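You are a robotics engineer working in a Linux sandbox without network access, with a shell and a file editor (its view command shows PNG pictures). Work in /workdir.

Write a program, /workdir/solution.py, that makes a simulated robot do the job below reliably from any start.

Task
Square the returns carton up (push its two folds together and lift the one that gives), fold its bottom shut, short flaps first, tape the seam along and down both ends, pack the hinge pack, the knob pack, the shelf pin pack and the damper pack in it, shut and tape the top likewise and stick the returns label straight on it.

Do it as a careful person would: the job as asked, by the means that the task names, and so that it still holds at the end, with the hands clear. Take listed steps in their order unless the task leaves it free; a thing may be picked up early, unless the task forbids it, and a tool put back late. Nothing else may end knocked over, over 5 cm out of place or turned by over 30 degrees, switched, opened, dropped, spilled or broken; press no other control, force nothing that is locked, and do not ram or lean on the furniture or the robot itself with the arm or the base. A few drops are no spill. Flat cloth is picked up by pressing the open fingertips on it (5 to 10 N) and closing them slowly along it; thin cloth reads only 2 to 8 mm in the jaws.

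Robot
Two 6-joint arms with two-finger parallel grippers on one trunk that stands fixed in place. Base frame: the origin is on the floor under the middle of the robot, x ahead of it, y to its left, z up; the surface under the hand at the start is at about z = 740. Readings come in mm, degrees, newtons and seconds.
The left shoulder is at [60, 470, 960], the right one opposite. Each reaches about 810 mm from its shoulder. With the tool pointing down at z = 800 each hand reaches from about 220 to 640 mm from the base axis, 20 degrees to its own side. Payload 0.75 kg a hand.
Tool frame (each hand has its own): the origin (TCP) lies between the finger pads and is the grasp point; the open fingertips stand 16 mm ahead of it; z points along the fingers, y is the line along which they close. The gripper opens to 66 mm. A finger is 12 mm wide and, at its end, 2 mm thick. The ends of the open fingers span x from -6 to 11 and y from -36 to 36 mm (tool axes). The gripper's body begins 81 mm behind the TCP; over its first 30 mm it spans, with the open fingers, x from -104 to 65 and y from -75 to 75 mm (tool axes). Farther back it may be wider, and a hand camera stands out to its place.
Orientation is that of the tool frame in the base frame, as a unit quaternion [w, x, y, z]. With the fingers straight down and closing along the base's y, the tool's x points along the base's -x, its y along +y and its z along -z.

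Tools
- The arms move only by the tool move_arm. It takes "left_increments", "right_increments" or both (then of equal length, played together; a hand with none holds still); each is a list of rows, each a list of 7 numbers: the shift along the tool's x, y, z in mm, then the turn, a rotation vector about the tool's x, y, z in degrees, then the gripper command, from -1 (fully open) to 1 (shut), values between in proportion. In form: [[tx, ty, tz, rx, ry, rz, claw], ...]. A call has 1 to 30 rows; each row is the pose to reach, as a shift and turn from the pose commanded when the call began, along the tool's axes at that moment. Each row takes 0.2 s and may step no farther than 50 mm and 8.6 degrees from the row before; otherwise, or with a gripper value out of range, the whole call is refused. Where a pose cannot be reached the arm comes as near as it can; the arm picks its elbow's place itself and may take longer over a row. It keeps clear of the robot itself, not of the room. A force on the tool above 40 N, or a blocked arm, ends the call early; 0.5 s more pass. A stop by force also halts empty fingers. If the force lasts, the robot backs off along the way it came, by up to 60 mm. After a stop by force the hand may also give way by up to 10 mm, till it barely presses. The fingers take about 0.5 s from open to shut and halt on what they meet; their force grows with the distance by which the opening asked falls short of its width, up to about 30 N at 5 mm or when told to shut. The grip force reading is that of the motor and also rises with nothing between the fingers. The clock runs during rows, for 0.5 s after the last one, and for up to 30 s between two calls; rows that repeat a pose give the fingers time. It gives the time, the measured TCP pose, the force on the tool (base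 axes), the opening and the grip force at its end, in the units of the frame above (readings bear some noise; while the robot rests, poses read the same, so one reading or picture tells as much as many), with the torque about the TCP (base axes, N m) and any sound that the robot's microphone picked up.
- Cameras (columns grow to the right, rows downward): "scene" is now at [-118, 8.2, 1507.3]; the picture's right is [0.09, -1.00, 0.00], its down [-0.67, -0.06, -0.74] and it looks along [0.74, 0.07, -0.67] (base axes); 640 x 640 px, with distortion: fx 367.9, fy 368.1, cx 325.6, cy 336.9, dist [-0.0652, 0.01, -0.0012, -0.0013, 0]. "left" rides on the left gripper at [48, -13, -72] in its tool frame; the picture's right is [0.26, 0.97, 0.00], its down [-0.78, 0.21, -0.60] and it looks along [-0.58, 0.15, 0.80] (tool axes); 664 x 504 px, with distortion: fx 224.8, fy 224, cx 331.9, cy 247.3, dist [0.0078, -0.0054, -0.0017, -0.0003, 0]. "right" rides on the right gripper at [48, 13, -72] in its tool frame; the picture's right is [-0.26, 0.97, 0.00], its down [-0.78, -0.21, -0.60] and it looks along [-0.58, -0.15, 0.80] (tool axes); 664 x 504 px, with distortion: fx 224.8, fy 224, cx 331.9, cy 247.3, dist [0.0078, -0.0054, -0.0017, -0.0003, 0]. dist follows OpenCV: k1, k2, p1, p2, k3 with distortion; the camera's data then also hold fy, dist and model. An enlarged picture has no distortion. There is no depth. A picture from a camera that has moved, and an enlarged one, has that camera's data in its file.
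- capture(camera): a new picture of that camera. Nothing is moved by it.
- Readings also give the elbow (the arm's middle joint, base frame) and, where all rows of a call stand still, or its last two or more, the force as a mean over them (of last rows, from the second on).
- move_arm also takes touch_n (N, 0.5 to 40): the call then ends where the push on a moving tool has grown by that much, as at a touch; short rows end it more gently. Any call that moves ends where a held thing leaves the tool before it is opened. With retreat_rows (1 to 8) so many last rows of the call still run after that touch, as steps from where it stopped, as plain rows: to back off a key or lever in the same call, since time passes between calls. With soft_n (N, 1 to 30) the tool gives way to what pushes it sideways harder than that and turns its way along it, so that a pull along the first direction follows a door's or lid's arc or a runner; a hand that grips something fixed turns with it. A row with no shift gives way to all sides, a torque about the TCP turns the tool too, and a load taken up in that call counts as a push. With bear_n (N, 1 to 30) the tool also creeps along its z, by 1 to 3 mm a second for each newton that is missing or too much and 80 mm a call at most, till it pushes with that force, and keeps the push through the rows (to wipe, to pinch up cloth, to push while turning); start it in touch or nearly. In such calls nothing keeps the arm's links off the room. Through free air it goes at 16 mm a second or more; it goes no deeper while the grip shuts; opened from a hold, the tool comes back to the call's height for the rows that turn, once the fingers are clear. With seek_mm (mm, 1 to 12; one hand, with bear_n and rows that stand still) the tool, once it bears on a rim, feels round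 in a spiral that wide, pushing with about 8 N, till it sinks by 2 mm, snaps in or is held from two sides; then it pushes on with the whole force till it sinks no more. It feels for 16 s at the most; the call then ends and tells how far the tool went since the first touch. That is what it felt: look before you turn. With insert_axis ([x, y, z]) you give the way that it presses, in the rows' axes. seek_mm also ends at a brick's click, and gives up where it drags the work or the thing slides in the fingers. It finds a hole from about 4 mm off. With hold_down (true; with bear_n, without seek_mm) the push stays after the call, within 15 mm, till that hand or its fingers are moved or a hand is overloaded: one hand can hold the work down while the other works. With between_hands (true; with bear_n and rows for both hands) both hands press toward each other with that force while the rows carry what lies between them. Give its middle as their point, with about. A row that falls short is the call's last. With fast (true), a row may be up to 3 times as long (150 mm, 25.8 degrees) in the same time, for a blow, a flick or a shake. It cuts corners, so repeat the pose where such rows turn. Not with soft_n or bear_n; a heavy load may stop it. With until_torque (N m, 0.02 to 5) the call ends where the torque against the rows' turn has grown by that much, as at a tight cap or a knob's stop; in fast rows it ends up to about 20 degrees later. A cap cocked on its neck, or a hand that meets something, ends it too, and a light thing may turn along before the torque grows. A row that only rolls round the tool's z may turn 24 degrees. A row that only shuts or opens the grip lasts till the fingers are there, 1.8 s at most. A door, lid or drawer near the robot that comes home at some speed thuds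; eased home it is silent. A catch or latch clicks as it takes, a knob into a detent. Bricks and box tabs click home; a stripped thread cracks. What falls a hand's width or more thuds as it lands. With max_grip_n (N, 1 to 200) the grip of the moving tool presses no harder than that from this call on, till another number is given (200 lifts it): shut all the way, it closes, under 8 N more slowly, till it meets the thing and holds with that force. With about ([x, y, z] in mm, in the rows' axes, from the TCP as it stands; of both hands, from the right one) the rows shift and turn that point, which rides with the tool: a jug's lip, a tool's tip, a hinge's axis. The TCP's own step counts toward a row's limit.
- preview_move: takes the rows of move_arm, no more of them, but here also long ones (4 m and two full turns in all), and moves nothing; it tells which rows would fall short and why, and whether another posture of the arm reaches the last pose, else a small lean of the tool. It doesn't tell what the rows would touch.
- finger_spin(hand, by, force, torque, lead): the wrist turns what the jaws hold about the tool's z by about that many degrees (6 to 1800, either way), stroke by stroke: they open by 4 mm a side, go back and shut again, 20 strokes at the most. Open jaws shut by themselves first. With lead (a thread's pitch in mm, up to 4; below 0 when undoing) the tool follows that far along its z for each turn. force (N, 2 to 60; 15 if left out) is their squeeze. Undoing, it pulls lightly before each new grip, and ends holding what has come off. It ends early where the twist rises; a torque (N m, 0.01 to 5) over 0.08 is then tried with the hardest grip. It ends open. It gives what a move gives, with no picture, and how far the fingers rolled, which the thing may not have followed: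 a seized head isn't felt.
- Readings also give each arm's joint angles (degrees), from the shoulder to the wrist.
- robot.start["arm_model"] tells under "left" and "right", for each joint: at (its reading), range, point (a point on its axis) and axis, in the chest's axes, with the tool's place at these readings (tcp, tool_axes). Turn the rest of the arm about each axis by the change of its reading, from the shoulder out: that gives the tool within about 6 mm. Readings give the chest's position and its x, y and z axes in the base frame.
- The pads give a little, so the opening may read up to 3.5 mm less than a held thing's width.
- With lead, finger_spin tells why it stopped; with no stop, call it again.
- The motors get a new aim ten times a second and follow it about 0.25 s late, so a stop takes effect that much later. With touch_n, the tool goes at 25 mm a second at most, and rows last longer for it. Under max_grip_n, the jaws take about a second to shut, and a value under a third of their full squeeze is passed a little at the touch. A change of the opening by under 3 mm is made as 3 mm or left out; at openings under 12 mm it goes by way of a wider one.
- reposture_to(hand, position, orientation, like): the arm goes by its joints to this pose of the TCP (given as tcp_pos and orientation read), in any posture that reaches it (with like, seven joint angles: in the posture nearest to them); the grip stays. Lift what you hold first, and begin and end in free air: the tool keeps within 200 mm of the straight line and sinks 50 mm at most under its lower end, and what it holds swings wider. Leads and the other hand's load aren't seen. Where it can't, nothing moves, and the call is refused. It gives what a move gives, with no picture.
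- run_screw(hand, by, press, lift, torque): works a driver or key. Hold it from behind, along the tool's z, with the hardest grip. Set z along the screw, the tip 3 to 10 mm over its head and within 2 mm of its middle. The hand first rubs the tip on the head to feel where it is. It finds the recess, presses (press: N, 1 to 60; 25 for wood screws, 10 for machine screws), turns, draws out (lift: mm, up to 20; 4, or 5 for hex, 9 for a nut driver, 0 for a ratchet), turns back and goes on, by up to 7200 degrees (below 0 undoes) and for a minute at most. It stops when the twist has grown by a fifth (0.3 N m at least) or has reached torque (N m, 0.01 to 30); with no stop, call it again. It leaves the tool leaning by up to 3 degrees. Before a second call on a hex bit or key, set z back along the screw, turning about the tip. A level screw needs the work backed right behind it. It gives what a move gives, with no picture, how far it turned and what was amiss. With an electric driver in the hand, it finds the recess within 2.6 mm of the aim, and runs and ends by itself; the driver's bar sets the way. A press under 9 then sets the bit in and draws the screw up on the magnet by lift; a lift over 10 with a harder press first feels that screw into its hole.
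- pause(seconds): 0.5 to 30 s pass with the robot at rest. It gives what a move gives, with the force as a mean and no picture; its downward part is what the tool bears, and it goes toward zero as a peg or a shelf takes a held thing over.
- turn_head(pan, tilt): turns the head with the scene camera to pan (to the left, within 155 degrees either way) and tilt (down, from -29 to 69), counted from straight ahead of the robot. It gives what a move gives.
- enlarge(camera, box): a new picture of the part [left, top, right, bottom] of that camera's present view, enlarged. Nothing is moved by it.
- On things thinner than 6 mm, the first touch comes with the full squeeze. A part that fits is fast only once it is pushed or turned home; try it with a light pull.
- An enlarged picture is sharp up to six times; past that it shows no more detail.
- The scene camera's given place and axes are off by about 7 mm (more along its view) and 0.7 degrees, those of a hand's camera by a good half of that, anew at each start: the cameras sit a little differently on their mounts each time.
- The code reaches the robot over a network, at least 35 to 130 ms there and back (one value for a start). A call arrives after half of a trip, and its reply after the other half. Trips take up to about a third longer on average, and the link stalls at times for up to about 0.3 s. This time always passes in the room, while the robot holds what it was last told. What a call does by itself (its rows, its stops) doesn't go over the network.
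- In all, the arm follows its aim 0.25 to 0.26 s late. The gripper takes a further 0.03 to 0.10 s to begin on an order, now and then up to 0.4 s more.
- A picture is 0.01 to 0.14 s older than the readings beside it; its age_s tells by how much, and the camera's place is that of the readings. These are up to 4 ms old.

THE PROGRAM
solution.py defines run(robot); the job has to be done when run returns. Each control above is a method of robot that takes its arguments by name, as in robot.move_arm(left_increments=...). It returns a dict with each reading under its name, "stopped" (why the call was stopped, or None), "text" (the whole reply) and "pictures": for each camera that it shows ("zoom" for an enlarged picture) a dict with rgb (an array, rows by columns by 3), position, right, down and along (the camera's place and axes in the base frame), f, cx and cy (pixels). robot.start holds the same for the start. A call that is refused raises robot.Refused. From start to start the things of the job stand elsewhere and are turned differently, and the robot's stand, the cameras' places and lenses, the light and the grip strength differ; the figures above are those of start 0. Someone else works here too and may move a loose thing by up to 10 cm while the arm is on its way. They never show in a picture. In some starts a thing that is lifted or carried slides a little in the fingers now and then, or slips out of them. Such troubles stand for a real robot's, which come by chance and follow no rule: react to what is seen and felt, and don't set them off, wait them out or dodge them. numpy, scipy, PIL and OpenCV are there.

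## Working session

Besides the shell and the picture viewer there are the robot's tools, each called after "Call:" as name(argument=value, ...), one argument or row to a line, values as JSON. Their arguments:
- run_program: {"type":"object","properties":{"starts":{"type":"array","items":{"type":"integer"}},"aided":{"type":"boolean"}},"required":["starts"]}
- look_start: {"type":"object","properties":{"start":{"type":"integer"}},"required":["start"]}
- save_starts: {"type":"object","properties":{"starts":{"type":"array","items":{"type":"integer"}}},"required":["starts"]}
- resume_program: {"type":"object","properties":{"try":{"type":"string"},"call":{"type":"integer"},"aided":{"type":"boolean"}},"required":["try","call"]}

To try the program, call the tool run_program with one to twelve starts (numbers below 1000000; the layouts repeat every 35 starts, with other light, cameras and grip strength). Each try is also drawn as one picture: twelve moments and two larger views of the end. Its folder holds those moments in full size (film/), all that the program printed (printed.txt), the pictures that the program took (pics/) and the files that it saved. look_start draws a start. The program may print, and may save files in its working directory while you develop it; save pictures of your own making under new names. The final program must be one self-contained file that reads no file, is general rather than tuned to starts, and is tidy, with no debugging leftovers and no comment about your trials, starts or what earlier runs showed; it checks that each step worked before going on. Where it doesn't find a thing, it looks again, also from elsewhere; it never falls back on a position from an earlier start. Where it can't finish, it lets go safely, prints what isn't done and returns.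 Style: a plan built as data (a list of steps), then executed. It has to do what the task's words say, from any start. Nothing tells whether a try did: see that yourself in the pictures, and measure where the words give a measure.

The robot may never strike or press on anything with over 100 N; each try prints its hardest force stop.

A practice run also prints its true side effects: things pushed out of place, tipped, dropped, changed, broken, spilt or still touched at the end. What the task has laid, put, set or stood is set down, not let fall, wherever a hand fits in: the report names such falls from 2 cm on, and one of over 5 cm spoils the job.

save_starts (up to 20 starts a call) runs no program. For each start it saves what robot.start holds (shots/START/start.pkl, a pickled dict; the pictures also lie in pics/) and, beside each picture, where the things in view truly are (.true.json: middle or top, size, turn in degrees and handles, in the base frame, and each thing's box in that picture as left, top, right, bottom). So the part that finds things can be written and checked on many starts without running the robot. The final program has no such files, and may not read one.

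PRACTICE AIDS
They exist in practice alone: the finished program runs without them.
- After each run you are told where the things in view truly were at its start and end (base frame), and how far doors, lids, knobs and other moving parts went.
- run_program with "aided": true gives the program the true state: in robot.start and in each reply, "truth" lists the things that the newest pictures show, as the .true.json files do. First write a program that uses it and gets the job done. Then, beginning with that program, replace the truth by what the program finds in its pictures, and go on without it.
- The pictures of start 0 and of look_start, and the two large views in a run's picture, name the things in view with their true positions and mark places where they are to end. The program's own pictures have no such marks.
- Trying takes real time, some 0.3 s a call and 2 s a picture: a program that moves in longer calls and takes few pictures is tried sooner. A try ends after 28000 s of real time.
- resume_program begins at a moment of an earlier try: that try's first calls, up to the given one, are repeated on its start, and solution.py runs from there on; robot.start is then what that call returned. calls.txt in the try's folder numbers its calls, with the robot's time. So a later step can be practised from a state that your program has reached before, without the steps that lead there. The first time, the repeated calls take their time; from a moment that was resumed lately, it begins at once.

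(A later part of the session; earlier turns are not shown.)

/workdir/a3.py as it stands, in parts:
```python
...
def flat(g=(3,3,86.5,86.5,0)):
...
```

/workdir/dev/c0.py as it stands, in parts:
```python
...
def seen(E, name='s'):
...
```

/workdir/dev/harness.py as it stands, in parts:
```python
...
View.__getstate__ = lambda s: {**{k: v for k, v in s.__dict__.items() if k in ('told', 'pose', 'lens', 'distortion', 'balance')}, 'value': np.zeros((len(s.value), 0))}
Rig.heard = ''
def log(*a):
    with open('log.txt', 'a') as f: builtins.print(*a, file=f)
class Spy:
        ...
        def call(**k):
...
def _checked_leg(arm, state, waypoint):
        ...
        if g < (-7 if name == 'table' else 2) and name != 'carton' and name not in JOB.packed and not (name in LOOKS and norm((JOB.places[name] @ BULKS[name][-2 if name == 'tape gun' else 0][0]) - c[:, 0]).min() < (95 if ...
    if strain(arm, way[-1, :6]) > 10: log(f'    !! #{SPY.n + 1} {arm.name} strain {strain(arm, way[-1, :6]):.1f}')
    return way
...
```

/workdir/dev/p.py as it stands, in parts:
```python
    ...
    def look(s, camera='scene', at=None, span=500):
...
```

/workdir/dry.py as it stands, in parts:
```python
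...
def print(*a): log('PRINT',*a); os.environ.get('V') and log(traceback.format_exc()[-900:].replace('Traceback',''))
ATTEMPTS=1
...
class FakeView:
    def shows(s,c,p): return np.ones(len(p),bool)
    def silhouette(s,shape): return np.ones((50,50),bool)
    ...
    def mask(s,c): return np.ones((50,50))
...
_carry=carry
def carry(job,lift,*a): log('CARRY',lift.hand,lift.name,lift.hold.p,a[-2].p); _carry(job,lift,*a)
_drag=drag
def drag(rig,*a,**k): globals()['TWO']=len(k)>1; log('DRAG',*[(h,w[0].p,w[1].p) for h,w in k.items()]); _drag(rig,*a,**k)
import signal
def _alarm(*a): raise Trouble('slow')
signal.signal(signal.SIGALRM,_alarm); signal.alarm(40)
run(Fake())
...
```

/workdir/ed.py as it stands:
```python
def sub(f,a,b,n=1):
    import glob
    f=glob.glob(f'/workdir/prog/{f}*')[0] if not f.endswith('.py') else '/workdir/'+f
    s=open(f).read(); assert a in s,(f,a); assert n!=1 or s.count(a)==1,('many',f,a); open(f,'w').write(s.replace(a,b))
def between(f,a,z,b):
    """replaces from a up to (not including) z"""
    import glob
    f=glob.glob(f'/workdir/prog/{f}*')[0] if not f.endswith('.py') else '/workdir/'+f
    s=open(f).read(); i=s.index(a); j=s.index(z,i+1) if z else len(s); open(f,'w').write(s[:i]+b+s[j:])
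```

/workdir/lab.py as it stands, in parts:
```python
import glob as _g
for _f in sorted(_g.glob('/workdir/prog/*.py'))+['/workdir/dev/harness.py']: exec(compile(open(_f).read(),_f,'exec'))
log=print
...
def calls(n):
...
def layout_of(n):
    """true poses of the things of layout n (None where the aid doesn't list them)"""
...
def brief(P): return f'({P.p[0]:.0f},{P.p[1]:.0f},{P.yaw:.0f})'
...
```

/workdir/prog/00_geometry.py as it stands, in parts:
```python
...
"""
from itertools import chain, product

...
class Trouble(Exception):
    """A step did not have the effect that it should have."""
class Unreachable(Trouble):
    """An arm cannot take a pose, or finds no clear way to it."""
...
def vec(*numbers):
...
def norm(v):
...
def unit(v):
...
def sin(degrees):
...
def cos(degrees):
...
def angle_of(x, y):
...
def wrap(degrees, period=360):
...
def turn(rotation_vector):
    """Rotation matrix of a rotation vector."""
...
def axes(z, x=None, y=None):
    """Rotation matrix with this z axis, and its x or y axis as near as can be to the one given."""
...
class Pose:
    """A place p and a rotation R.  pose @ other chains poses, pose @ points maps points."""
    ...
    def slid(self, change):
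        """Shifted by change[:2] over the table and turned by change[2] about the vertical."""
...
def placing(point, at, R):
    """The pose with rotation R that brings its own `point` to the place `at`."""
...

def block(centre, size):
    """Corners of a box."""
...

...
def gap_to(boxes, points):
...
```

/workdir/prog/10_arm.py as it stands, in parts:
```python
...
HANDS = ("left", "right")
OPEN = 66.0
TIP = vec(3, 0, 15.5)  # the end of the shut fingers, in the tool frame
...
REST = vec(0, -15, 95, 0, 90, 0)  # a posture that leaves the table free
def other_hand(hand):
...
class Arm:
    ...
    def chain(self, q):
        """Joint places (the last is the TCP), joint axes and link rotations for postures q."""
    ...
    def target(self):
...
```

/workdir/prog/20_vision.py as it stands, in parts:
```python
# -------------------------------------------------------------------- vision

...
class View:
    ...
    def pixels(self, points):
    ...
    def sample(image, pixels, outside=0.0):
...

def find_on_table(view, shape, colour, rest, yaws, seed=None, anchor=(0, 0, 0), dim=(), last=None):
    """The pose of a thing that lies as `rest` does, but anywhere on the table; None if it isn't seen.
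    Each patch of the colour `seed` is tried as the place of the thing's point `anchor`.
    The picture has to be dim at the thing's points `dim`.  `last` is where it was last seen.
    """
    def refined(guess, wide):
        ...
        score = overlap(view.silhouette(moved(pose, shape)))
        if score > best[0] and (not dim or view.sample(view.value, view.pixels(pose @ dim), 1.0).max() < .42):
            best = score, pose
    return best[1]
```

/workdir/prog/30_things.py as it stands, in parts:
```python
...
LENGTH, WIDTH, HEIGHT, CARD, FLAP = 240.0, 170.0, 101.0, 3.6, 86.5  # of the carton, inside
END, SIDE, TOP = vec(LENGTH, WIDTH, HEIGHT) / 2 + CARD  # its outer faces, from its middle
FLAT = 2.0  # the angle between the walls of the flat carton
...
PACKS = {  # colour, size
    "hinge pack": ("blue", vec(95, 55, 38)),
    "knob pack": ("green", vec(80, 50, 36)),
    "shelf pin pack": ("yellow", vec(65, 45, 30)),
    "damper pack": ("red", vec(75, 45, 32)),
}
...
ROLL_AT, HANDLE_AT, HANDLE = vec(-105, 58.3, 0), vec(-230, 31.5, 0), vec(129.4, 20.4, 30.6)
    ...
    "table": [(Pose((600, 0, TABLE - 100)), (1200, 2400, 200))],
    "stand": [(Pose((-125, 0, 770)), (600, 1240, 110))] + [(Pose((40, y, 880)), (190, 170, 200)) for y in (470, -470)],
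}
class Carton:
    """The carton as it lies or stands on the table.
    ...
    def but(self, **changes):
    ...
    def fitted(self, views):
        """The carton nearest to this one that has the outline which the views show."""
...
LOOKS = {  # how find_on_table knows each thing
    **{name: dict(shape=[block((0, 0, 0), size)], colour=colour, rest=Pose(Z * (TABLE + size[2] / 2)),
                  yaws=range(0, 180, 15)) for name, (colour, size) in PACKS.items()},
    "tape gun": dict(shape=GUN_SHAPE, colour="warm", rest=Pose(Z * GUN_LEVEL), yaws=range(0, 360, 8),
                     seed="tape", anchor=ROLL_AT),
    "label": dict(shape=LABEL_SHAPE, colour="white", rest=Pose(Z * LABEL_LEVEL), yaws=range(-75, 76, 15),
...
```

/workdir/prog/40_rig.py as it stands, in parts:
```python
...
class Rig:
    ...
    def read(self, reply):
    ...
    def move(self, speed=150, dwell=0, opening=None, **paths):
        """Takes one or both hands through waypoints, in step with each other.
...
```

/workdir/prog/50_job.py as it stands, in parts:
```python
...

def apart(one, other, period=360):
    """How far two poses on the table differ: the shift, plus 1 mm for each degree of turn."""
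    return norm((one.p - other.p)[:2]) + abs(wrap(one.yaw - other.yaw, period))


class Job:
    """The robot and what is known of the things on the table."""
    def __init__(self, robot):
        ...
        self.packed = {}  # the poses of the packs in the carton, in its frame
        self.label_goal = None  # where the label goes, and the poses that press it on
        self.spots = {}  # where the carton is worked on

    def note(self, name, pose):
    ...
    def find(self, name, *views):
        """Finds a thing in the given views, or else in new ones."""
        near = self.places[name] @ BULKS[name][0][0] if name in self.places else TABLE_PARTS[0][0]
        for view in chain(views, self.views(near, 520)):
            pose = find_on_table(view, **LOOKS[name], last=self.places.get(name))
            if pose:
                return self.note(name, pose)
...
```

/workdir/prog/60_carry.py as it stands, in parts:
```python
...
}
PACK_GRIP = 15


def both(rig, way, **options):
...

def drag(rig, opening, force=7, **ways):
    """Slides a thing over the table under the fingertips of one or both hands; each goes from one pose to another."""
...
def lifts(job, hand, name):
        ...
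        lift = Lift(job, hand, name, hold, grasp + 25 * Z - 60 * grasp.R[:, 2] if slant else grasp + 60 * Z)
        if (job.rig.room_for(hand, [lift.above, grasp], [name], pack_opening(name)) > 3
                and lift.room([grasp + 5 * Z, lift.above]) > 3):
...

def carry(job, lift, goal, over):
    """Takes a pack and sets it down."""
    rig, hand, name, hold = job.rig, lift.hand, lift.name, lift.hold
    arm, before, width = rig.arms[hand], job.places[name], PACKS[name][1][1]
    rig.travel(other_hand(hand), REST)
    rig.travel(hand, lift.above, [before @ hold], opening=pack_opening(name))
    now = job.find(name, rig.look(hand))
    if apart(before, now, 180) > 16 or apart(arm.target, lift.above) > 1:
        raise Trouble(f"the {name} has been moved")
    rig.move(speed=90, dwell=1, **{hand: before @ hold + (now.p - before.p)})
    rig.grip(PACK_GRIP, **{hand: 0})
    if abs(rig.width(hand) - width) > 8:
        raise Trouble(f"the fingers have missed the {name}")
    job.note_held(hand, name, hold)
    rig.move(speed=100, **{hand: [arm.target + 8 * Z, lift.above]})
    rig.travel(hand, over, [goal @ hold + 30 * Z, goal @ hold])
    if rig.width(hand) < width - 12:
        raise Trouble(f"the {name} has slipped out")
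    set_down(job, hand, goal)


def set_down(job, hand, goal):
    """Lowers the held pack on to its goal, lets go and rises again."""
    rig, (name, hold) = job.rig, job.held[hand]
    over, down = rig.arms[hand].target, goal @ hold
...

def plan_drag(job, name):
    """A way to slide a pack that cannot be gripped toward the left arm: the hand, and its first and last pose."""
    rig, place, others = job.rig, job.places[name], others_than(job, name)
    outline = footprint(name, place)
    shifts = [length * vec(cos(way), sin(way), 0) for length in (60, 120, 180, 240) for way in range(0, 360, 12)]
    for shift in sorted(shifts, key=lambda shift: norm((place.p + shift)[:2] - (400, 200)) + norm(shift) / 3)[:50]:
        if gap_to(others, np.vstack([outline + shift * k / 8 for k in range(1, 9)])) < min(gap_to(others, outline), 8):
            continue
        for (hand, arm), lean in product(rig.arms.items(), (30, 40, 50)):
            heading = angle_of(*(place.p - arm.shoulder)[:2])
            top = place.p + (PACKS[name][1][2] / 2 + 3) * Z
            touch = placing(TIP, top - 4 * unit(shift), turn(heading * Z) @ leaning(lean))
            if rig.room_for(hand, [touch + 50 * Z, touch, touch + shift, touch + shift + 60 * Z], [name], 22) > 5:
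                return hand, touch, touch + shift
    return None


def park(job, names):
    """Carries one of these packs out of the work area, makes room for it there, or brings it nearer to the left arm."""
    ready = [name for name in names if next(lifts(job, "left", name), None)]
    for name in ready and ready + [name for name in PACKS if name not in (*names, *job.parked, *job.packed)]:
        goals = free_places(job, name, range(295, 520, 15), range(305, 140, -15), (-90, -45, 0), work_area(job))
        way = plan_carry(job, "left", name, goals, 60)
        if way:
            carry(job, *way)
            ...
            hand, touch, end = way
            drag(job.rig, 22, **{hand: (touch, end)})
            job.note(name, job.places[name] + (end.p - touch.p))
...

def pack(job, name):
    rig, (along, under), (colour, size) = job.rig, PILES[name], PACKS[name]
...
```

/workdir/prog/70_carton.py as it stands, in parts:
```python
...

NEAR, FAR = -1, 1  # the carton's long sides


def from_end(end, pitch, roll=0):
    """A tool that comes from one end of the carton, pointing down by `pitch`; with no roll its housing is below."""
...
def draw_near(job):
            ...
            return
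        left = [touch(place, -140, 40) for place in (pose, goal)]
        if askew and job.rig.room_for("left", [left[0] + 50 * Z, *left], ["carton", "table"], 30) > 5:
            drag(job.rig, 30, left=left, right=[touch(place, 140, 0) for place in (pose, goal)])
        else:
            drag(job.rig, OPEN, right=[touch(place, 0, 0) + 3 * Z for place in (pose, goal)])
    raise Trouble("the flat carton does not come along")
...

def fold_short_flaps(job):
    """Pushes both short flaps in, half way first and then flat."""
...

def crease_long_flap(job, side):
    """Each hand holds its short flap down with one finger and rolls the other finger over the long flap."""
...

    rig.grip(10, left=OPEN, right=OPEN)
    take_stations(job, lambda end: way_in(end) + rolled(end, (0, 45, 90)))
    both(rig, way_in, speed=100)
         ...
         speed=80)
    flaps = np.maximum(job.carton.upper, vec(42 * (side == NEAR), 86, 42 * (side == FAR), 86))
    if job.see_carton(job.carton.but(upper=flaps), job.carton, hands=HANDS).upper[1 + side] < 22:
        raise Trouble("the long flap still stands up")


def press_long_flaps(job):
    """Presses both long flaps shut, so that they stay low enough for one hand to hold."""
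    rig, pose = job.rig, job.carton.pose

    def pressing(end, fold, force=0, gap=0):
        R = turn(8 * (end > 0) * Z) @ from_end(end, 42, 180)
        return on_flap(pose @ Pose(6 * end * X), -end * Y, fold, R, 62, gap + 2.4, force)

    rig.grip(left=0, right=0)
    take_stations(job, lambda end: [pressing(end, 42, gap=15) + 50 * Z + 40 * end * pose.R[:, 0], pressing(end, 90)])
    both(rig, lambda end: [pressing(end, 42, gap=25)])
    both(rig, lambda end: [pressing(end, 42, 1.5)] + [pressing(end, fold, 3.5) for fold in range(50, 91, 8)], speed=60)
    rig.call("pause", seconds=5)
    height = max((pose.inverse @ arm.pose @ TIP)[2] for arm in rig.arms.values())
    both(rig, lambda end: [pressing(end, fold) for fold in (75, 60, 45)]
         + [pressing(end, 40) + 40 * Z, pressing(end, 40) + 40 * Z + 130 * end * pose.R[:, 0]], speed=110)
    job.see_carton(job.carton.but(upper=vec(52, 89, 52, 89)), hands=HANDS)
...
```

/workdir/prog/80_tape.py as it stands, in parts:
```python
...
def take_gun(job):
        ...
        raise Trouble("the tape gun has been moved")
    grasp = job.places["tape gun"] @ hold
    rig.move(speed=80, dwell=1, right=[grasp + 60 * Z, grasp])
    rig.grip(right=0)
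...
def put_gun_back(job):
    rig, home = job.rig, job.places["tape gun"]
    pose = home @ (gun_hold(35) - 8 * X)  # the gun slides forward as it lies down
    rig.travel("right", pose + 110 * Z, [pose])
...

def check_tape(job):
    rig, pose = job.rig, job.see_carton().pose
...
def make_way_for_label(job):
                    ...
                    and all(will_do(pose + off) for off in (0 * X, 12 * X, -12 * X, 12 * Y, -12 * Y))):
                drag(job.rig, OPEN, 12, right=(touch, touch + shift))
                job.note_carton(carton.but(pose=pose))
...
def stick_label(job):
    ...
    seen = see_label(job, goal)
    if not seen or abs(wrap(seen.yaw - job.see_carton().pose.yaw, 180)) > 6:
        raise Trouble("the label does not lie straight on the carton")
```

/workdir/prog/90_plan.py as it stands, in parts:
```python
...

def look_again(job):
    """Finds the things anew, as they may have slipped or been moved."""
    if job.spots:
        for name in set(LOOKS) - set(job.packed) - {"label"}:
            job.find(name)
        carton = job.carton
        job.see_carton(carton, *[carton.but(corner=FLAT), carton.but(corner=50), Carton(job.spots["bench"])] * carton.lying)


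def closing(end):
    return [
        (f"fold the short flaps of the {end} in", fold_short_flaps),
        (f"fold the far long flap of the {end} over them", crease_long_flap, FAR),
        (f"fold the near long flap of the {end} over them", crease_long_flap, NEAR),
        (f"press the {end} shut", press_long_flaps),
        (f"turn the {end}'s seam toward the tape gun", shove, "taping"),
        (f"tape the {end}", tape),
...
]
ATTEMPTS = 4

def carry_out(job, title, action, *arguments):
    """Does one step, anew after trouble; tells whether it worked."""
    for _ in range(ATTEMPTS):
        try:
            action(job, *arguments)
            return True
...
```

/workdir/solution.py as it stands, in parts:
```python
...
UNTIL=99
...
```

```bash
cd /workdir && cat > a2.py <<'E'
from ed import *
# --- finding things: a doubtful sight is taken only after better views have been tried
sub('20','def find_on_table(view, shape, colour, rest, yaws, seed=None, anchor=(0, 0, 0), dim=(), last=None):',
 'def find_on_table(view, shape, colour, rest, yaws, seed=None, anchor=(0, 0, 0), dim=(), last=None, sure=.6):')
sub('20','''    The picture has to be dim at the thing's points `dim`.  `last` is where it was last seen.
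''','''    The picture has to be dim at the thing's points `dim`.  `last` is where it was last seen;
    anywhere else, shape and patch have to overlap by the share `sure`.
''')
sub('20','''        if score > best[0] and (not dim or view.sample(view.value, view.pixels(pose @ dim), 1.0).max() < .42):
''','''        if (score > best[0] and (score > sure or last and apart(pose, last, 180) < 15)
                and (not dim or view.sample(view.value, view.pixels(pose @ dim), 1.0).max() < .42)):
''')
between('50','def apart(','class Job','')
sub('00','''def block(centre, size):''','''def apart(one, other, period=360):
    """How far two poses on the table differ: the shift, plus 1 mm for each degree of turn."""
    return norm((one.p - other.p)[:2]) + abs(wrap(one.yaw - other.yaw, period))


def block(centre, size):''')
sub('50','''        """Finds a thing in the given views, or else in new ones."""''','''        """Finds a thing in the given views, or else in new ones; a doubtful sight counts only in the later ones."""''')
sub('50','''        for view in chain(views, self.views(near, 520)):
            pose = find_on_table(view, **LOOKS[name], last=self.places.get(name))
''','''        for k, view in enumerate(chain(views, self.views(near, 520))):
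            pose = find_on_table(view, **LOOKS[name], last=self.places.get(name), sure=.8 - .025 * k)
''')
sub('50','''        self.spots = {}  # where the carton is worked on
''','''        self.gun_home = None  # where the tape gun was first taken from
        self.spots = {}  # where the carton is worked on
        self.again = False  # whether the present step has been tried before
''')
sub('30','(Pose((-125, 0, 770)), (600, 1240, 110))','(Pose((-117, 0, 773)), (600, 1240, 116))')
# --- dragging
sub('60','def drag(rig, opening, force=7, **ways):','def drag(rig, opening, force=13, **ways):')
sub('80','drag(job.rig, OPEN, 12, right=','drag(job.rig, OPEN, right=')
sub('70','''        left = [touch(place, -140, 40) for place in (pose, goal)]
        if askew and job.rig.room_for("left", [left[0] + 50 * Z, *left], ["carton", "table"], 30) > 5:
''','''        lefts = ([touch(place, along, 40) for place in (pose, goal)] for along in (-140, -165, -185))
        left = next((way for way in lefts if job.rig.room_for("left", [way[0] + 50 * Z, *way], ["carton", "table"], 30) > 5), None)
        if askew and left:
''')
# --- packs
sub('60','''PACK_GRIP = 15
''','''PACK_GRIP = 15
RAIL_ROOM = np.array([(x, y, -98, 27) for x in (-16, 16) for y in (-55, 55)])  # kept free around the jaws' rail
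''')
sub('60','[lift.above, grasp], [name], pack_opening(name)) > 3','[lift.above, grasp], [name], pack_opening(name), RAIL_ROOM) > 3')
between('60','def carry(job','def set_down','''def carry(job, lift, goal, over):
    """Takes a pack and sets it down; gives its height, as it may lie on its side."""
    rig, hand, name, hold = job.rig, lift.hand, lift.name, lift.hold
    arm, before, sides = rig.arms[hand], job.places[name], PACKS[name][1][1:]
    rig.travel(other_hand(hand), REST)
    rig.travel(hand, lift.above, [before @ hold], opening=pack_opening(name))
    now = job.find(name, rig.look(hand))
    if apart(before, now, 180) > 16 or apart(arm.target, lift.above) > 1:
        raise Trouble(f"the {name} has been moved")
    rig.move(speed=90, dwell=1, **{hand: before @ hold + (now.p - before.p)})
    rig.grip(PACK_GRIP, **{hand: 0})
    width = rig.width(hand)
    if np.abs(sides - width).min() > 6:
        raise Trouble(f"the fingers have missed the {name}")
    job.note_held(hand, name, hold)
    rig.move(speed=100, **{hand: [arm.target + 8 * Z, lift.above]})
    rig.travel(hand, over, [goal @ hold + 30 * Z, goal @ hold])
    if rig.width(hand) < width - 12:
        raise Trouble(f"the {name} has slipped out")
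    set_down(job, hand, goal)
    return max(sides, key=lambda side: abs(side - width))


''')
between('60','def pack(job',None,'''def is_in_carton(job, name):
    """Looks into the carton with the left hand's camera."""
    rig, pose = job.rig, job.carton.pose
    rig.travel("left", pose @ Pose((-10, 0, 195), leaning(35) @ turn(180 * Z)), opening=OPEN)
    view = rig.look("left")
    return view.mask(PACKS[name][0])[view.silhouette([pose @ block((0, 0, 0), (LENGTH, WIDTH, HEIGHT))])].sum() > 400


def pack(job, name):
    """Sets a pack down in the carton, on its floor or on another pack."""
    (along, under), height = PILES[name], PACKS[name][1][2]
    seat = Pose((along, 0, 5 - HEIGHT / 2 + job.pile_heights.get(under, 0) + height / 2))
    if not (job.again and is_in_carton(job, name)):
        if job.again:
            job.find(name)
        for _ in range(3):
            way = plan_carry(job, "left", name, [job.see_carton().pose @ seat], 178 - seat.p[2], tilts=(0, 12, 24))
            if way:
                break
            park(job, [name])
        else:
            raise Unreachable(f"there is no way to put the {name} in the carton")
        height = carry(job, *way)
        if not is_in_carton(job, name):
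            raise Trouble(f"the {name} is not to be seen in the carton")
    job.packed[name], job.pile_heights[name] = seat, height
''')
sub('50','''        self.label_goal''','''        self.pile_heights = {}  # how high each of them is
        self.label_goal''')
# --- flaps
between('70','def fold_short_flaps','def crease_long_flap','''def on_long_flap(pose, end, fold, force=0, gap=0):
    """The shut fingers of the hand from that end, on the middle of its long flap."""
    R = turn(8 * (end > 0) * Z) @ from_end(end, 42, 180)
    return on_flap(pose @ Pose(6 * end * X), -end * Y, fold, R, 62, gap + 2.4, force)


def spread_long_flaps(job):
    """Bends both long flaps out a little: one that leans in bars the way of the short ones."""
    def inside(end, fold):
        return on_long_flap(job.carton.pose, end, fold, gap=-8)

    job.rig.grip(left=0, right=0)
    take_stations(job, lambda end: [inside(end, 25) + 70 * Z, inside(end, -22)])
    both(job.rig, lambda end: [inside(end, fold) for fold in (25, 0, -22)], speed=70, dwell=4)
    both(job.rig, lambda end: [inside(end, 0), inside(end, 20), inside(end, 25) + 70 * Z], speed=70)
    job.see_carton()


def fold_short_flaps(job):
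    """Pushes both short flaps in, half way first and then flat."""
    rig = job.rig

    def pushing(end, fold, force=0, gap=0):
        return on_flap(job.carton.pose, end * X, fold, from_end(end, min(fold, 72)), 48, gap, force)

    def push(folds, force, **options):
        both(rig, lambda end: [pushing(end, fold, force) for fold in folds], **options)
        if norm(rig.left.pose.p - rig.right.pose.p) > norm(rig.left.target.p - rig.right.target.p) + 25:
            raise Trouble("the short flaps do not give")

    start = job.see_carton().pose
    if job.again:
        spread_long_flaps(job)
    rig.grip(left=OPEN, right=OPEN)
    take_stations(job, lambda end: [pushing(end, 0, gap=35), pushing(end, 45), pushing(end, 95)])
    both(rig, lambda end: [pushing(end, 0), pushing(end, 5, 4)], speed=50, dwell=2)
    push((15, 25), 7, speed=70)
    push((35, 45, 55, 65), 7, speed=70)
    both(rig, lambda end: [pushing(end, 45), pushing(end, 15)])
    if abs((start.inverse @ job.see_carton(job.carton.but(upper=vec(0, 30, 0, 30))).pose).p[0]) > 28:
        raise Trouble("one short flap does not give")
    both(rig, lambda end: pushing(end, 35), speed=80)
    push((50, 65, 80, 95), 5, speed=80, dwell=4)
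    both(rig, lambda end: [pushing(end, fold) for fold in (80, 60, 40)] + [pushing(end, 30, gap=70)], speed=110)
    job.see_carton(job.carton.but(upper=FOLDS[1]), hands=HANDS)


''')
sub('70','''NEAR, FAR = -1, 1  # the carton's long sides
''','''NEAR, FAR = -1, 1  # the carton's long sides
FOLDS = np.array([(0, 0, 0, 0), (0, 50, 0, 50), (0, 86, 42, 86), (42, 86, 42, 86), (52, 89, 52, 89),
                  (90, 90, 90, 90)])  # the angles to which the flaps spring back after each stage of shutting them
''')
between('70','def press_long_flaps',None,'''def press_long_flaps(job):
    """Presses both long flaps shut, so that they stay low enough for one hand to hold."""
    rig, pose = job.rig, job.carton.pose
    pressing = partial(on_long_flap, pose)
    rig.grip(left=0, right=0)
    take_stations(job, lambda end: [pressing(end, 42, gap=15) + 50 * Z + 40 * end * pose.R[:, 0], pressing(end, 90)])
    both(rig, lambda end: [pressing(end, 42, gap=25)])
    both(rig, lambda end: [pressing(end, 42, 1.5)] + [pressing(end, fold, 3.5) for fold in range(50, 91, 8)], speed=60)
    rig.call("pause", seconds=5)
    height = max((pose.inverse @ arm.pose @ TIP)[2] for arm in rig.arms.values())
    both(rig, lambda end: [pressing(end, fold) for fold in (75, 60, 45)]
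         + [pressing(end, 40) + 40 * Z, pressing(end, 40) + 40 * Z + 130 * end * pose.R[:, 0]], speed=110)
    job.see_carton(job.carton.but(upper=FOLDS[4]), hands=HANDS)
    if height > TOP + 14:
        raise Trouble("the long flaps do not go flat")
''')
sub('00','from itertools','from functools import partial\nfrom itertools')
sub('70','''    rig.grip(10, left=OPEN, right=OPEN)
''','''    if job.again and job.carton.upper[1 + side] > 33:
        return
    rig.grip(10, left=OPEN, right=OPEN)
''')
sub('70','''    flaps = np.maximum(job.carton.upper, vec(42 * (side == NEAR), 86, 42 * (side == FAR), 86))
    if job.see_carton(job.carton.but(upper=flaps), job.carton, hands=HANDS).upper[1 + side] < 22:
''','''    if job.see_carton(job.carton.but(upper=FOLDS[2 + (side == NEAR)]), job.carton, hands=HANDS).upper[1 + side] < 22:
''')
# --- gun
sub('80','''    grasp = job.places["tape gun"] @ hold
''','''    grasp, job.gun_home = job.places["tape gun"] @ hold, job.gun_home or job.places["tape gun"]
''')
sub('80','''    rig, home = job.rig, job.places["tape gun"]
''','''    rig, home = job.rig, job.gun_home
''')
between('80','def check_tape','# ------------------------------------------------------','''def bare_part(job):
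    """The part of the seam or of its ends that the tape doesn't cover, if any."""
    rig, pose = job.rig, job.see_carton().pose
    seam = [(x, y, TOP) for x in range(-114, 115, 6) for y in (-7, 7)]
    tails = {end: [(end * END, y, z) for z in range(22, 48, 5) for y in (-7, 7)] for end in ENDS.values()}
    near = rig.last_view
    rig.travel("right", pose @ Pose((190, -30, 60), axes((-.2, .3, -1), x=X)), opening=44)
    parts = (("seam", near, seam), ("near end", near, tails[-1]), ("far end", rig.look("right"), tails[1]))
    return next((part for part, view, points in parts if view.shows("tape", pose @ points).mean() < .85), None)


def tape(job):
    if not job.again or bare_part(job):
        take_gun(job)
        job.see_carton()
        run_gun(job)
        put_gun_back(job)
        part = bare_part(job)
        if part:
            raise Trouble(f"the tape does not cover the {part}")
    if apart(job.find("tape gun") @ Pose(ROLL_AT), job.gun_home @ Pose(ROLL_AT)) > 40:
        take_gun(job)
        put_gun_back(job)


''')
sub('80','''    if not seen or abs(wrap(seen.yaw - job.see_carton().pose.yaw, 180)) > 6:
''','''    carton = job.carton.fitted([rig.look(at=job.carton.pose.p, span=640)])
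    if not seen or abs(wrap(seen.yaw - carton.pose.yaw, 180)) > 6:
''')
between('90','def look_again','def closing','''def look_again(job):
    """Finds the things anew, as they may have slipped or been moved; a pack may have fallen into the carton."""
    if not job.spots:
        return
    carton = job.carton
    if carton.lying:
        job.see_carton(carton, carton.but(corner=FLAT), carton.but(corner=50), Carton(job.spots["bench"]))
    else:
        job.see_carton(carton, *(carton.but(upper=folds) for folds in FOLDS))
    is_open = job.carton.lower and len(job.packed) < len(PACKS)
    for name in ["tape gun", *PACKS]:
        if name not in job.packed and not (is_open and name in PACKS and is_in_carton(job, name)):
            job.find(name)


''')
sub('60','''        if job.again:
            job.find(name)
''','')
sub('90','ATTEMPTS = 4','ATTEMPTS = 6')
sub('90','''    for _ in range(ATTEMPTS):
        try:
''','''    for attempt in range(ATTEMPTS):
        job.again = attempt > 0
        try:
''')
sub('dev/harness.py','''Rig.heard = \'\'
''','''Rig.heard = \'\'; Job.gun_home = None; Job.pile_heights = {'hinge pack': 38, 'knob pack': 36}
''')
E
python3 a2.py && time python3 dry.py all
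```

```text
0 c4d1 TypeError: unsupported operand type(s) for +: 'float' and 'NoneType'
1 c4d1 TypeError: unsupported operand type(s) for +: 'float' and 'NoneType'
2 c3d0 PRINT make room for the carton: there is no way to move the knob pack aside
3 c6d1 TypeError: unsupported operand type(s) for +: 'float' and 'NoneType'
4 c4d1 TypeError: unsupported operand type(s) for +: 'float' and 'NoneType'
5 c6d4 TypeError: unsupported operand type(s) for +: 'float' and 'NoneType'
6 c4d0 TypeError: unsupported operand type(s) for +: 'float' and 'NoneType'
7 c6d3 TypeError: unsupported operand type(s) for +: 'float' and 'NoneType'
8 c3d2 TypeError: unsupported operand type(s) for +: 'float' and 'NoneType'
9 c3d1 TypeError: unsupported operand type(s) for +: 'float' and 'NoneType'
10 c6d2 TypeError: unsupported operand type(s) for +: 'float' and 'NoneType'
11 c5d3 TypeError: unsupported operand type(s) for +: 'float' and 'NoneType'
12 c5d1 TypeError: unsupported operand type(s) for +: 'float' and 'NoneType'
13 c4d2 TypeError: unsupported operand type(s) for +: 'float' and 'NoneType'
14 c3d0 TypeError: unsupported operand type(s) for +: 'float' and 'NoneType'
15 c6d2 TypeError: unsupported operand type(s) for +: 'float' and 'NoneType'
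16 c3d0 TypeError: unsupported operand type(s) for +: 'float' and 'NoneType'
17 c5d1 TypeError: unsupported operand type(s) for +: 'float' and 'NoneType'
18 c6d1 TypeError: unsupported operand type(s) for +: 'float' and 'NoneType'
19 c4d1 4:L label-6.0; TypeError: unsupported operand type(s) for +: 'float' and 'NoneType'
20 c5d2 TypeError: unsupported operand type(s) for +: 'float' and 'NoneType'
21 c5d3 TypeError: unsupported operand type(s) for +: 'float' and 'NoneType'
22 c5d0 TypeError: unsupported operand type(s) for +: 'float' and 'NoneType'
23 c5d2 4:L label-6.0; TypeError: unsupported operand type(s) for +: 'float' and 'NoneType'
24 c4d0 TypeError: unsupported operand type(s) for +: 'float' and 'NoneType'
25 c4d2 TypeError: unsupported operand type(s) for +: 'float' and 'NoneType'
26 c4d1 TypeError: unsupported operand type(s) for +: 'float' and 'NoneType'
27 c5d1 TypeError: unsupported operand type(s) for +: 'float' and 'NoneType'
28 c4d1 TypeError: unsupported operand type(s) for +: 'float' and 'NoneType'
29 c4d0 TypeError: unsupported operand type(s) for +: 'float' and 'NoneType'
30 c4d1 TypeError: unsupported operand type(s) for +: 'float' and 'NoneType'
31 c5d2 TypeError: unsupported operand type(s) for +: 'float' and 'NoneType'
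32 c4d1 TypeError: unsupported operand type(s) for +: 'float' and 'NoneType'
33 c6d1 TypeError: unsupported operand type(s) for +: 'float' and 'NoneType'
34 c5d1 TypeError: unsupported operand type(s) for +: 'float' and 'NoneType'
real	3m7.331s
user	6m4.850s
sys	0m2.875s
```

```bash
cd /workdir && python3 - <<'E'
from ed import *
sub('dry.py','a[-2].p); _carry(','a[-2].p); return _carry(')
sub('60','(x, y, -98, 27)','(x, y, -98, 23)')
E
U=2 python3 build.py p 61:6 1
```

```text
try 061_start6 call 40
```

Call:
resume_program(
  try="061_start6",
  call=40,
  aided=true,
)

```text
start 6: the program ran to its end; ended at 985 s after 553 calls; force stops 0; side effects: none; picture: runs/062_start6/film.png
truly, at the start (base frame, mm): returns carton middle [411.0, -110.0, 742.0], turned -86.0 degrees; hinge pack middle [348.0, 120.0, 759.0], turned 22.0 degrees; returns carton inside top [367.0, -114.0, 828.0], turned -86.0 degrees; knob pack middle [330.0, 363.0, 758.0], turned -113.0 degrees; shelf pin pack middle [447.0, 108.0, 755.0], turned -79.0 degrees; damper pack middle [381.0, 261.0, 756.0], turned 89.0 degrees; returns label middle [553.0, 204.0, 815.0], turned -101.0 degrees; returns carton left bottom flap middle [319.0, -82.0, 749.0], turned to 0.0 degrees (shut 90.0, open 0.0); returns carton left wall middle [409.0, -75.0, 749.0], turned to 2.0 degrees (shut 90.0, open 0.0); returns carton front bottom flap middle [318.0, -117.0, 742.0], turned to 0.0 degrees (shut 90.0, open 0.0); returns carton left top flap middle [498.0, -68.0, 749.0], turned to 0.0 degrees (shut 90.0, open 0.0); returns carton front top flap middle [505.0, -103.0, 742.0], turned to 0.0 degrees (shut 90.0, open 0.0); returns carton back bottom flap middle [331.0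, -287.0, 752.0], turned to 0.0 degrees (shut 90.0, open 0.0); returns carton back wall middle [424.0, -280.0, 752.0], turned to 178.0 degrees (shut 90.0, open 0.0); returns carton back top flap middle [518.0, -272.0, 752.0], turned to 0.0 degrees (shut 90.0, open 0.0); label feeder middle [578.0, 199.0, 777.0], turned -101.0 degrees
truly, at the end (base frame, mm): returns carton middle [411.0, -110.0, 742.0], turned -86.0 degrees; hinge pack middle [456.0, 309.0, 759.0], turned -90.0 degrees; returns carton inside top [367.0, -114.0, 828.0], turned -86.0 degrees; knob pack middle [330.0, 363.0, 758.0], turned -113.0 degrees; shelf pin pack middle [464.0, 154.0, 755.0], turned -81.0 degrees; damper pack middle [364.0, 274.0, 756.0], turned 80.0 degrees; returns label middle [553.0, 204.0, 815.0], turned -101.0 degrees; red tape gun middle [474.0, -526.0, 769.0], turned 10.0 degrees; returns carton right bottom flap middle [337.0, -321.0, 745.0], turned to -0.0 degrees (shut 90.0, open 0.0); returns carton back bottom flap middle [331.0, -287.0, 752.0], turned to 0.0 degrees (shut 90.0, open 0.0); returns carton back wall middle [424.0, -280.0, 752.0], turned to 178.0 degrees (shut 90.0, open 0.0); returns carton back top flap middle [518.0, -272.0, 752.0], turned to 0.0 degrees (shut 90.0, open 0.0)
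truly, parts that move: returns carton left bottom flap turns from 90 (shut) to 0 (open) degrees: 0 at the start, 0 to 0 on the way, 0 at the end; returns carton left wall turns from 90 (shut) to 0 (open) degrees: 2 at the start, 2 to 2 on the way, 2 at the end; returns carton front bottom flap turns from 90 (shut) to 0 (open) degrees: 0 at the start, 0 to 0 on the way, 0 at the end; returns carton left top flap turns from 90 (shut) to 0 (open) degrees: 0 at the start, 0 to 0 on the way, 0 at the end; returns carton front top flap turns from 90 (shut) to 0 (open) degrees: 0 at the start, 0 to 0 on the way, 0 at the end; returns carton back bottom flap turns from 90 (shut) to 0 (open) degrees: 0 at the start, 0 to 0 on the way, 0 at the end; returns carton back wall turns from 90 (shut) to 0 (open) degrees: 178 at the start, 178 to 178 on the way, 178 at the end; returns carton back top flap turns from 90 (shut) to 0 (open) degrees: 0 at the start, 0 to 0 on the way, 0 at the end
make room for the carton: the shelf pin pack has been moved
make room for the carton: packs still lie in the way
make room for the carton: packs still lie in the way
make room for the carton: packs still lie in the way
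make room for the carton: packs still lie in the way
make room for the carton: packs still lie in the way
```

```bash
cd /workdir && cat > a1.py <<'E'
exec(open('lab.py').read())
import re
for d in sorted(_g.glob('runs/05[5-9]*')+_g.glob('runs/06*')):
    R=(int(d[5:8]),int(d.split('start')[1])); L=open(d+'/log.txt').read().split('\n'); s='';C=None;cnt=0
    for i,l in enumerate(L):
        if l.startswith('-'): s=l.split()[0]
        if s in('-1','-13','-14','-15','-16') and 'feel' in l and l.startswith('  #') and 'pack (' in L[i+1] and cnt<3:
            cnt+=1; C=C or {n:r for n,_,k,r in calls(R)}; n=int(l.split()[0][1:]); h=l.split()[2]; name=re.search(r'\d+ (.* pack)',L[i+1])[1]; m=int(L[i+1].split()[0][1:])
            tr_=lambda n:next((t['centre'] for k in range(n,0,-1) if k in C for t in C[k].get('truth',[]) if t['name']==name),None)
            Rm=Rotation.from_quat(np.roll(C[n][h+'_orientation'],-1)).as_matrix()
            if tr_(n): print(R,h,name[:5],'lean %.0f'%np.degrees(np.arccos(-Rm[2,2])),'hand',(np.array(C[m-2][h+'_tcp_pos'])-C[n][h+'_tcp_pos']).round(),'pack',np.array(tr_(m))-tr_(n),'z',Rm[:2,2].round(1))
E
python3 a1.py
```

```text
(56, 2) right shelf lean 31 hand [-78. 233.  56.] pack [-76. 228.   0.] z [0.4 0.3]
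(56, 2) right shelf lean 41 hand [-36.  53.  58.] pack [-33.  51.   0.] z [0.4 0.5]
(57, 23) right shelf lean 31 hand [-77.  86.   0.] pack [-77.  85.   0.] z [0.3 0.4]
(58, 5) right dampe lean 38 hand [-182.  132.    3.] pack [-191.  137.    0.] z [0.5 0.4]
(58, 5) right shelf lean 28 hand [-148.  171.    3.] pack [-152.  174.    0.] z [0.4 0.2]
(58, 9) left shelf lean 51 hand [-50.  54. -10.] pack [0. 0. 0.] z [ 0.6 -0.5]
(61, 11) left shelf lean 29 hand [-62. 108.   0.] pack [-62. 109.   0.] z [ 0.4 -0.3]
(61, 11) right dampe lean 41 hand [-124.  205.   -3.] pack [-124.  204.    0.] z [0.5 0.4]
(61, 5) right dampe lean 38 hand [-183.  133.    3.] pack [-191.  137.    0.] z [0.5 0.4]
(61, 5) right shelf lean 28 hand [-149.  171.    2.] pack [-153.  174.    0.] z [0.4 0.2]
(61, 6) left shelf lean 51 hand [-74.   2.  -8.] pack [0. 0. 0.] z [ 0.6 -0.5]
(61, 6) left shelf lean 51 hand [-75.   2.  -9.] pack [0. 0. 0.] z [ 0.6 -0.5]
(61, 6) left shelf lean 51 hand [-74.   2.  -9.] pack [0. 0. 0.] z [ 0.6 -0.5]
(61, 7) right shelf lean 41 hand [-230.  100.   -2.] pack [-227.   98.    0.] z [0.6 0.4]
(61, 8) left shelf lean 32 hand [-59. 107.  -0.] pack [-62. 106.   0.] z [ 0.4 -0.4]
(62, 6) left shelf lean 51 hand [-82.   5. -17.] pack [0. 0. 0.] z [ 0.6 -0.5]
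(62, 6) left shelf lean 51 hand [-84.   5. -18.] pack [0. 0. 0.] z [ 0.6 -0.5]
(62, 6) left shelf lean 51 hand [-84.   6. -18.] pack [0. 0. 0.] z [ 0.6 -0.5]
```

```bash
cd /workdir && python3 - <<'E'
from ed import *
sub('60','def drag(rig, opening, force=13, **ways):','def drag(rig, opening, force, **ways):')
sub('80','drag(job.rig, OPEN, right=','drag(job.rig, OPEN, 13, right=')
sub('70','drag(job.rig, 30, left','drag(job.rig, 30, 12, left')
sub('70','drag(job.rig, OPEN, right','drag(job.rig, OPEN, 14, right')
sub('60','drag(job.rig, 22, **','drag(job.rig, 22, 8, **')
between('60','def plan_drag','def park','''def plan_drag(job, name):
    """A way to slide a pack that cannot be gripped toward the left arm: the hand, and its first and last pose."""
    rig, place, others = job.rig, job.places[name], others_than(job, name)
    outline, top = footprint(name, place), place.p + (PACKS[name][1][2] / 2 + 3) * Z
    touches = [(hand, placing(TIP, top, turn((angle_of(*(top - arm.shoulder)[:2]) + aside) * Z) @ leaning(lean)))
               for aside, (hand, arm), lean in product((0, 35, -35), rig.arms.items(), (30, 40, 15, 0))]
    touches = [(hand, touch) for hand, touch in touches if rig.room_for(hand, [touch + 50 * Z, touch], [name], 22) > 5]
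    shifts = [length * vec(cos(way), sin(way), 0) for length in (35, 60, 120, 180, 240) for way in range(0, 360, 12)]

    def cost(shift):
        return norm((top + shift)[:2] - (390, 200)) + norm(shift) / 3 - 2 * min(gap_to(others, outline + shift), 45)

    for shift in sorted(shifts, key=cost)[:60]:
        if gap_to(others, np.vstack([outline + shift * k / 8 for k in range(1, 9)])) < min(gap_to(others, outline), 8):
            continue
        for hand, touch in touches:
            touch -= 4 * unit(shift)
            if rig.room_for(hand, [touch + 50 * Z, touch, touch + shift, touch + shift + 60 * Z], [name], 22) > 5:
                return hand, touch, touch + shift
    return None


''')
sub('dry.py','import signal','''if os.environ.get('M'):
    _r=np.random.default_rng(N*100+int(os.environ.get('S',0))); _when=[_r.integers(0,2)]; ATTEMPTS=2
    for k in PACKS: L0[k]=L0[k]+np.r_[_r.normal(size=2)*4,0]
    def shake(job,name):
        _when[0]-=1
        if _when[0]==-1:
            for _ in range(200):
                a=_r.uniform(0,360); P=job.places[name].slid((*(_r.uniform(40,100)*vec(cos(a),sin(a))),_r.normal()*8))
                if gap_to(others_than(job,name),footprint(name,P))>8 and 240<P.p[0]<640 and P.p[1]<400 and min(norm((P.p-a.shoulder)[:2]) for a in job.rig.arms.values())<680: break
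            job.note(name,P); raise Trouble('MOVED')
    _c2=carry; _p2=plan_drag
    def carry(job,lift,*a): shake(job,lift.name); return _c2(job,lift,*a)
    def plan_drag(job,name): w=_p2(job,name); w and shake(job,name); return w
    PLAN[2:13]=[('x',lambda job:job.note_carton(Carton(job.spots['bench']+np.r_[_r.normal(size=2)*5+(5,0),0],92,lower=90)))]*11; UNTIL=17
    _pr=print
    def print(*a):
        if 'MOVED' not in a[0]: _pr(*a); pickle.dump((0,JOB),open('stuck.pkl','wb'))
import signal''')
sub('dry.py',"signal.alarm(40)","signal.alarm(70)")
E
time M=1 python3 dry.py all | grep -v '^[0-9]* c[0-9]*d[0-9] END'
```

```text
1 c5d0 16:L strain10.0; END #76 t237
12 c7d0 16:L strain10.1; END #94 t284
13 c6d0 16:L strain10.0; END #85 t258
14 c5d0 16:L strain10.0; END #79 t252
21 c8d0 16:L strain10.0; END #102 t300
23 c7d1 16:L strain10.0; END #100 t299
31 c7d1 16:L strain10.0; END #99 t293
32 c6d0 16:L strain10.0; END #86 t264
34 c7d0 16:L strain10.1; END #95 t283
real	1m33.150s
user	3m0.775s
sys	0m2.407s
```

```bash
cd /workdir && sed -i 's/:6\]) > 10: log/:6]) > 10.3: log/' dev/harness.py; for s in 1 2 3 4 5; do S=$s M=1 python3 dry.py all | grep -v '^[0-9]* c[0-9]d[0-3] END' | sed "s/^/S$s /"; done
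```

```text
S2 17 c8d0 1:R stand1.0; END #103 t304
S2 30 c2d14 PRINT make room for the carton: packs still lie in the way
S3 30 c2d15 PRINT make room for the carton: packs still lie in the way
```

```bash
cd /workdir && S=2 M=1 V=1 python3 dry.py 30 | head -14 | cut -c1-150; cat > a1.py <<'E'
exec(open('lab.py').read())
n,job=pickle.load(open('/tmp/dry30/stuck.pkl','rb'))
print({k:brief(v) for k,v in job.places.items()},job.parked,brief(job.carton.pose),{k:brief(v) for k,v in job.spots.items()})
E
python3 a1.py
```

```text
-0 look the table over #0 t0
-1 make room for the carton #23 t84
CARRY left hinge pack [ 3.   0.  12.4] [430. 305. 759.]
CARRY left shelf pin pack [3.  0.  8.4] [295. 185. 755.]
DRAG ('left', array([346.3, 280.3, 792.8]), array([352.6, 220.7, 792.8]))
DRAG ('left', array([430.8, 164.4, 789.9]), array([427.1, 199.2, 789.9]))
DRAG ('left', array([429.4, 204.6, 790.7]), array([433. , 169.7, 790.7]))
DRAG ('left', array([430.8, 164.4, 789.9]), array([427.1, 199.2, 789.9]))
DRAG ('left', array([429.4, 204.6, 790.7]), array([433. , 169.7, 790.7]))
DRAG ('left', array([430.8, 164.4, 789.9]), array([427.1, 199.2, 789.9]))
DRAG ('left', array([429.4, 204.6, 790.7]), array([433. , 169.7, 790.7]))
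DRAG ('left', array([430.8, 164.4, 789.9]), array([427.1, 199.2, 789.9]))
DRAG ('left', array([429.4, 204.6, 790.7]), array([433. , 169.7, 790.7]))
DRAG ('left', array([430.8, 164.4, 789.9]), array([427.1, 199.2, 789.9]))Traceback (most recent call last):
  File "/workdir/a1.py", line 2, in <module>
    n,job=pickle.load(open('/tmp/dry30/stuck.pkl','rb'))
          ~~~~~~~~~~~^^^^^^^^^^^^^^^^^^^^^^^^^^^^^^^^^^^
AttributeError: Can't get attribute 'FakeView' on <module '__main__' from '/workdir/a1.py'>
```

```bash
cd /workdir && sed -i '1a class FakeView: pass' a1.py && cat >> a1.py <<'E'
for name in PACKS:
    print(name,round(gap_to(work_area(job),footprint(name,job.places[name]))),round(gap_to(others_than(job,name),footprint(name,job.places[name]))),len(list(lifts(job,'left',name))), len(free_places(job,name,range(295,520,15),range(305,140,-15),(-90,-45,0),work_area(job))))
E
python3 a1.py; python3 - <<'E'
import os; os.chdir('/workdir')
exec(open('lab.py').read())
for n in range(35):
    L=layout_of(n); print(n,brief(L['label']),max(int(L[k].p[1]) for k in PACKS),min(int(L[k].p[0]) for k in PACKS),end=' | ')
E
```

```text
{'hinge pack': '(430,305,-90)', 'knob pack': '(359,212,-83)', 'shelf pin pack': '(295,185,-90)', 'damper pack': '(431,200,87)', 'tape gun': '(567,-635,11)', 'label': '(539,176,-24)'} {'hinge pack', 'shelf pin pack'} (375,-256,-85) {'bench': '(363,-43,-90)', 'turning': '(385,-150,-90)', 'taping': '(378,-138,-36)'}
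hinge pack 156 20 151 33
knob pack 68 17 8 41
shelf pin pack 51 16 4 17
damper pack 60 19 0 18
0 (595,180,0) 309 331 | 1 (619,118,-8) 251 336 | 2 (530,114,18) 186 225 | 3 (547,151,5) 230 288 | 4 (584,176,5) 293 335 | 5 (665,-126,6) 107 385 | 6 (553,204,-11) 363 330 | 7 (595,30,0) 166 329 | 8 (632,89,12) 242 317 | 9 (606,58,17) 280 273 | 10 (586,58,-16) 195 339 | 11 (598,37,1) 157 401 | 12 (545,80,0) 221 295 | 13 (602,153,-6) 260 321 | 14 (545,130,0) 259 270 | 15 (580,35,0) 229 298 | 16 (582,136,-34) 331 271 | 17 (539,64,-4) 242 332 | 18 (572,127,-32) 246 304 | 19 (495,80,0) 256 231 | 20 (614,41,-29) 198 352 | 21 (563,121,-1) 272 342 | 22 (636,156,-36) 240 345 | 23 (495,80,0) 218 254 | 24 (622,116,-26) 301 352 | 25 (565,138,-13) 173 276 | 26 (556,18,14) 250 254 | 27 (595,80,0) 248 341 | 28 (545,149,0) 275 310 | 29 (545,130,0) 238 295 | 30 (539,176,-24) 274 262 | 31 (595,80,0) 191 339 | 32 (604,20,-25) 312 323 | 33 (597,97,17) 171 329 | 34 (545,80,0) 195 291 | 
```

```bash
cd /workdir && python3 - <<'E'
from ed import *
sub('60','''    ready = [name for name in names if next(lifts(job, "left", name), None)]
    for name in ready and ready + [name for name in PACKS if name not in (*names, *job.parked, *job.packed)]:
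''','''    ready = [name for name in names if next(lifts(job, "left", name), None)]
    neighbours = [name for name in PACKS if name not in (*names, *job.parked, *job.packed)
                  and (ready or gap_to(job.rig.obstacles[name], footprint(names[0], job.places[names[0]])) < 30)]
    for name in ready + neighbours:
''')
sub('60','''        return norm((top + shift)[:2] - (390, 200)) + norm(shift) / 3 - 2 * min(gap_to(others, outline + shift), 45)
''','''        return norm((top + shift)[:2] - toward) + norm(shift) / 3 - 2 * min(gap_to(others, outline + shift), 45)
''')
sub('60','''
    def cost(shift):''','''    toward = vec(390, 200) + job.again * rig.chance.normal(size=2) * 50

    def cost(shift):''')
E
for s in 2 3; do S=$s M=1 python3 dry.py 30; done; for s in 6 7; do S=$s M=1 python3 dry.py all | grep -v '^[0-9]* c[0-9]d[0-3] END' | sed "s/^/S$s /"; done;  python3 dry.py all | grep -v '^[0-9]* c[0-9]d[0-3] END'
```

```text
30 c8d2 END #110 t309 
30 c7d2 END #103 t287 
0 c6d1 AttributeError: 'FakeView' object has no attribute 'match'
1 c6d1 AttributeError: 'FakeView' object has no attribute 'match'
2 c7d2 21:L label0.0; AttributeError: 'FakeView' object has no attribute 'match'
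3 c8d1 AttributeError: 'FakeView' object has no attribute 'match'
4 c6d1 AttributeError: 'FakeView' object has no attribute 'match'
5 c8d4 AttributeError: 'FakeView' object has no attribute 'match'
6 c6d0 AttributeError: 'FakeView' object has no attribute 'match'
7 c7d3 AttributeError: 'FakeView' object has no attribute 'match'
8 c6d2 AttributeError: 'FakeView' object has no attribute 'match'
9 c6d1 AttributeError: 'FakeView' object has no attribute 'match'
10 c9d2 AttributeError: 'FakeView' object has no attribute 'match'
11 c7d3 AttributeError: 'FakeView' object has no attribute 'match'
12 c7d1 21:L label-4.0; AttributeError: 'FakeView' object has no attribute 'match'
13 c6d2 AttributeError: 'FakeView' object has no attribute 'match'
14 c5d0 21:L label-4.0; AttributeError: 'FakeView' object has no attribute 'match'
15 c8d2 AttributeError: 'FakeView' object has no attribute 'match'
16 c5d0 AttributeError: 'FakeView' object has no attribute 'match'
17 c7d1 21:L label-1.0; AttributeError: 'FakeView' object has no attribute 'match'
18 c8d1 AttributeError: 'FakeView' object has no attribute 'match'
19 c7d1 4:L label-6.0; 21:L label-4.0; AttributeError: 'FakeView' object has no attribute 'match'
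20 c7d2 AttributeError: 'FakeView' object has no attribute 'match'
21 c8d3 AttributeError: 'FakeView' object has no attribute 'match'
22 c8d0 AttributeError: 'FakeView' object has no attribute 'match'
23 c7d2 4:L label-6.0; 21:L label-4.0; AttributeError: 'FakeView' object has no attribute 'match'
24 c5d1 AttributeError: 'FakeView' object has no attribute 'match'
25 c6d2 AttributeError: 'FakeView' object has no attribute 'match'
26 c6d2 AttributeError: 'FakeView' object has no attribute 'match'
27 c7d1 AttributeError: 'FakeView' object has no attribute 'match'
28 c6d1 AttributeError: 'FakeView' object has no attribute 'match'
29 c6d0 21:L label-4.0; AttributeError: 'FakeView' object has no attribute 'match'
30 c6d1 AttributeError: 'FakeView' object has no attribute 'match'
31 c7d2 AttributeError: 'FakeView' object has no attribute 'match'
32 c6d1 AttributeError: 'FakeView' object has no attribute 'match'
33 c8d1 AttributeError: 'FakeView' object has no attribute 'match'
34 c7d1 21:L label-4.0; AttributeError: 'FakeView' object has no attribute 'match'
```

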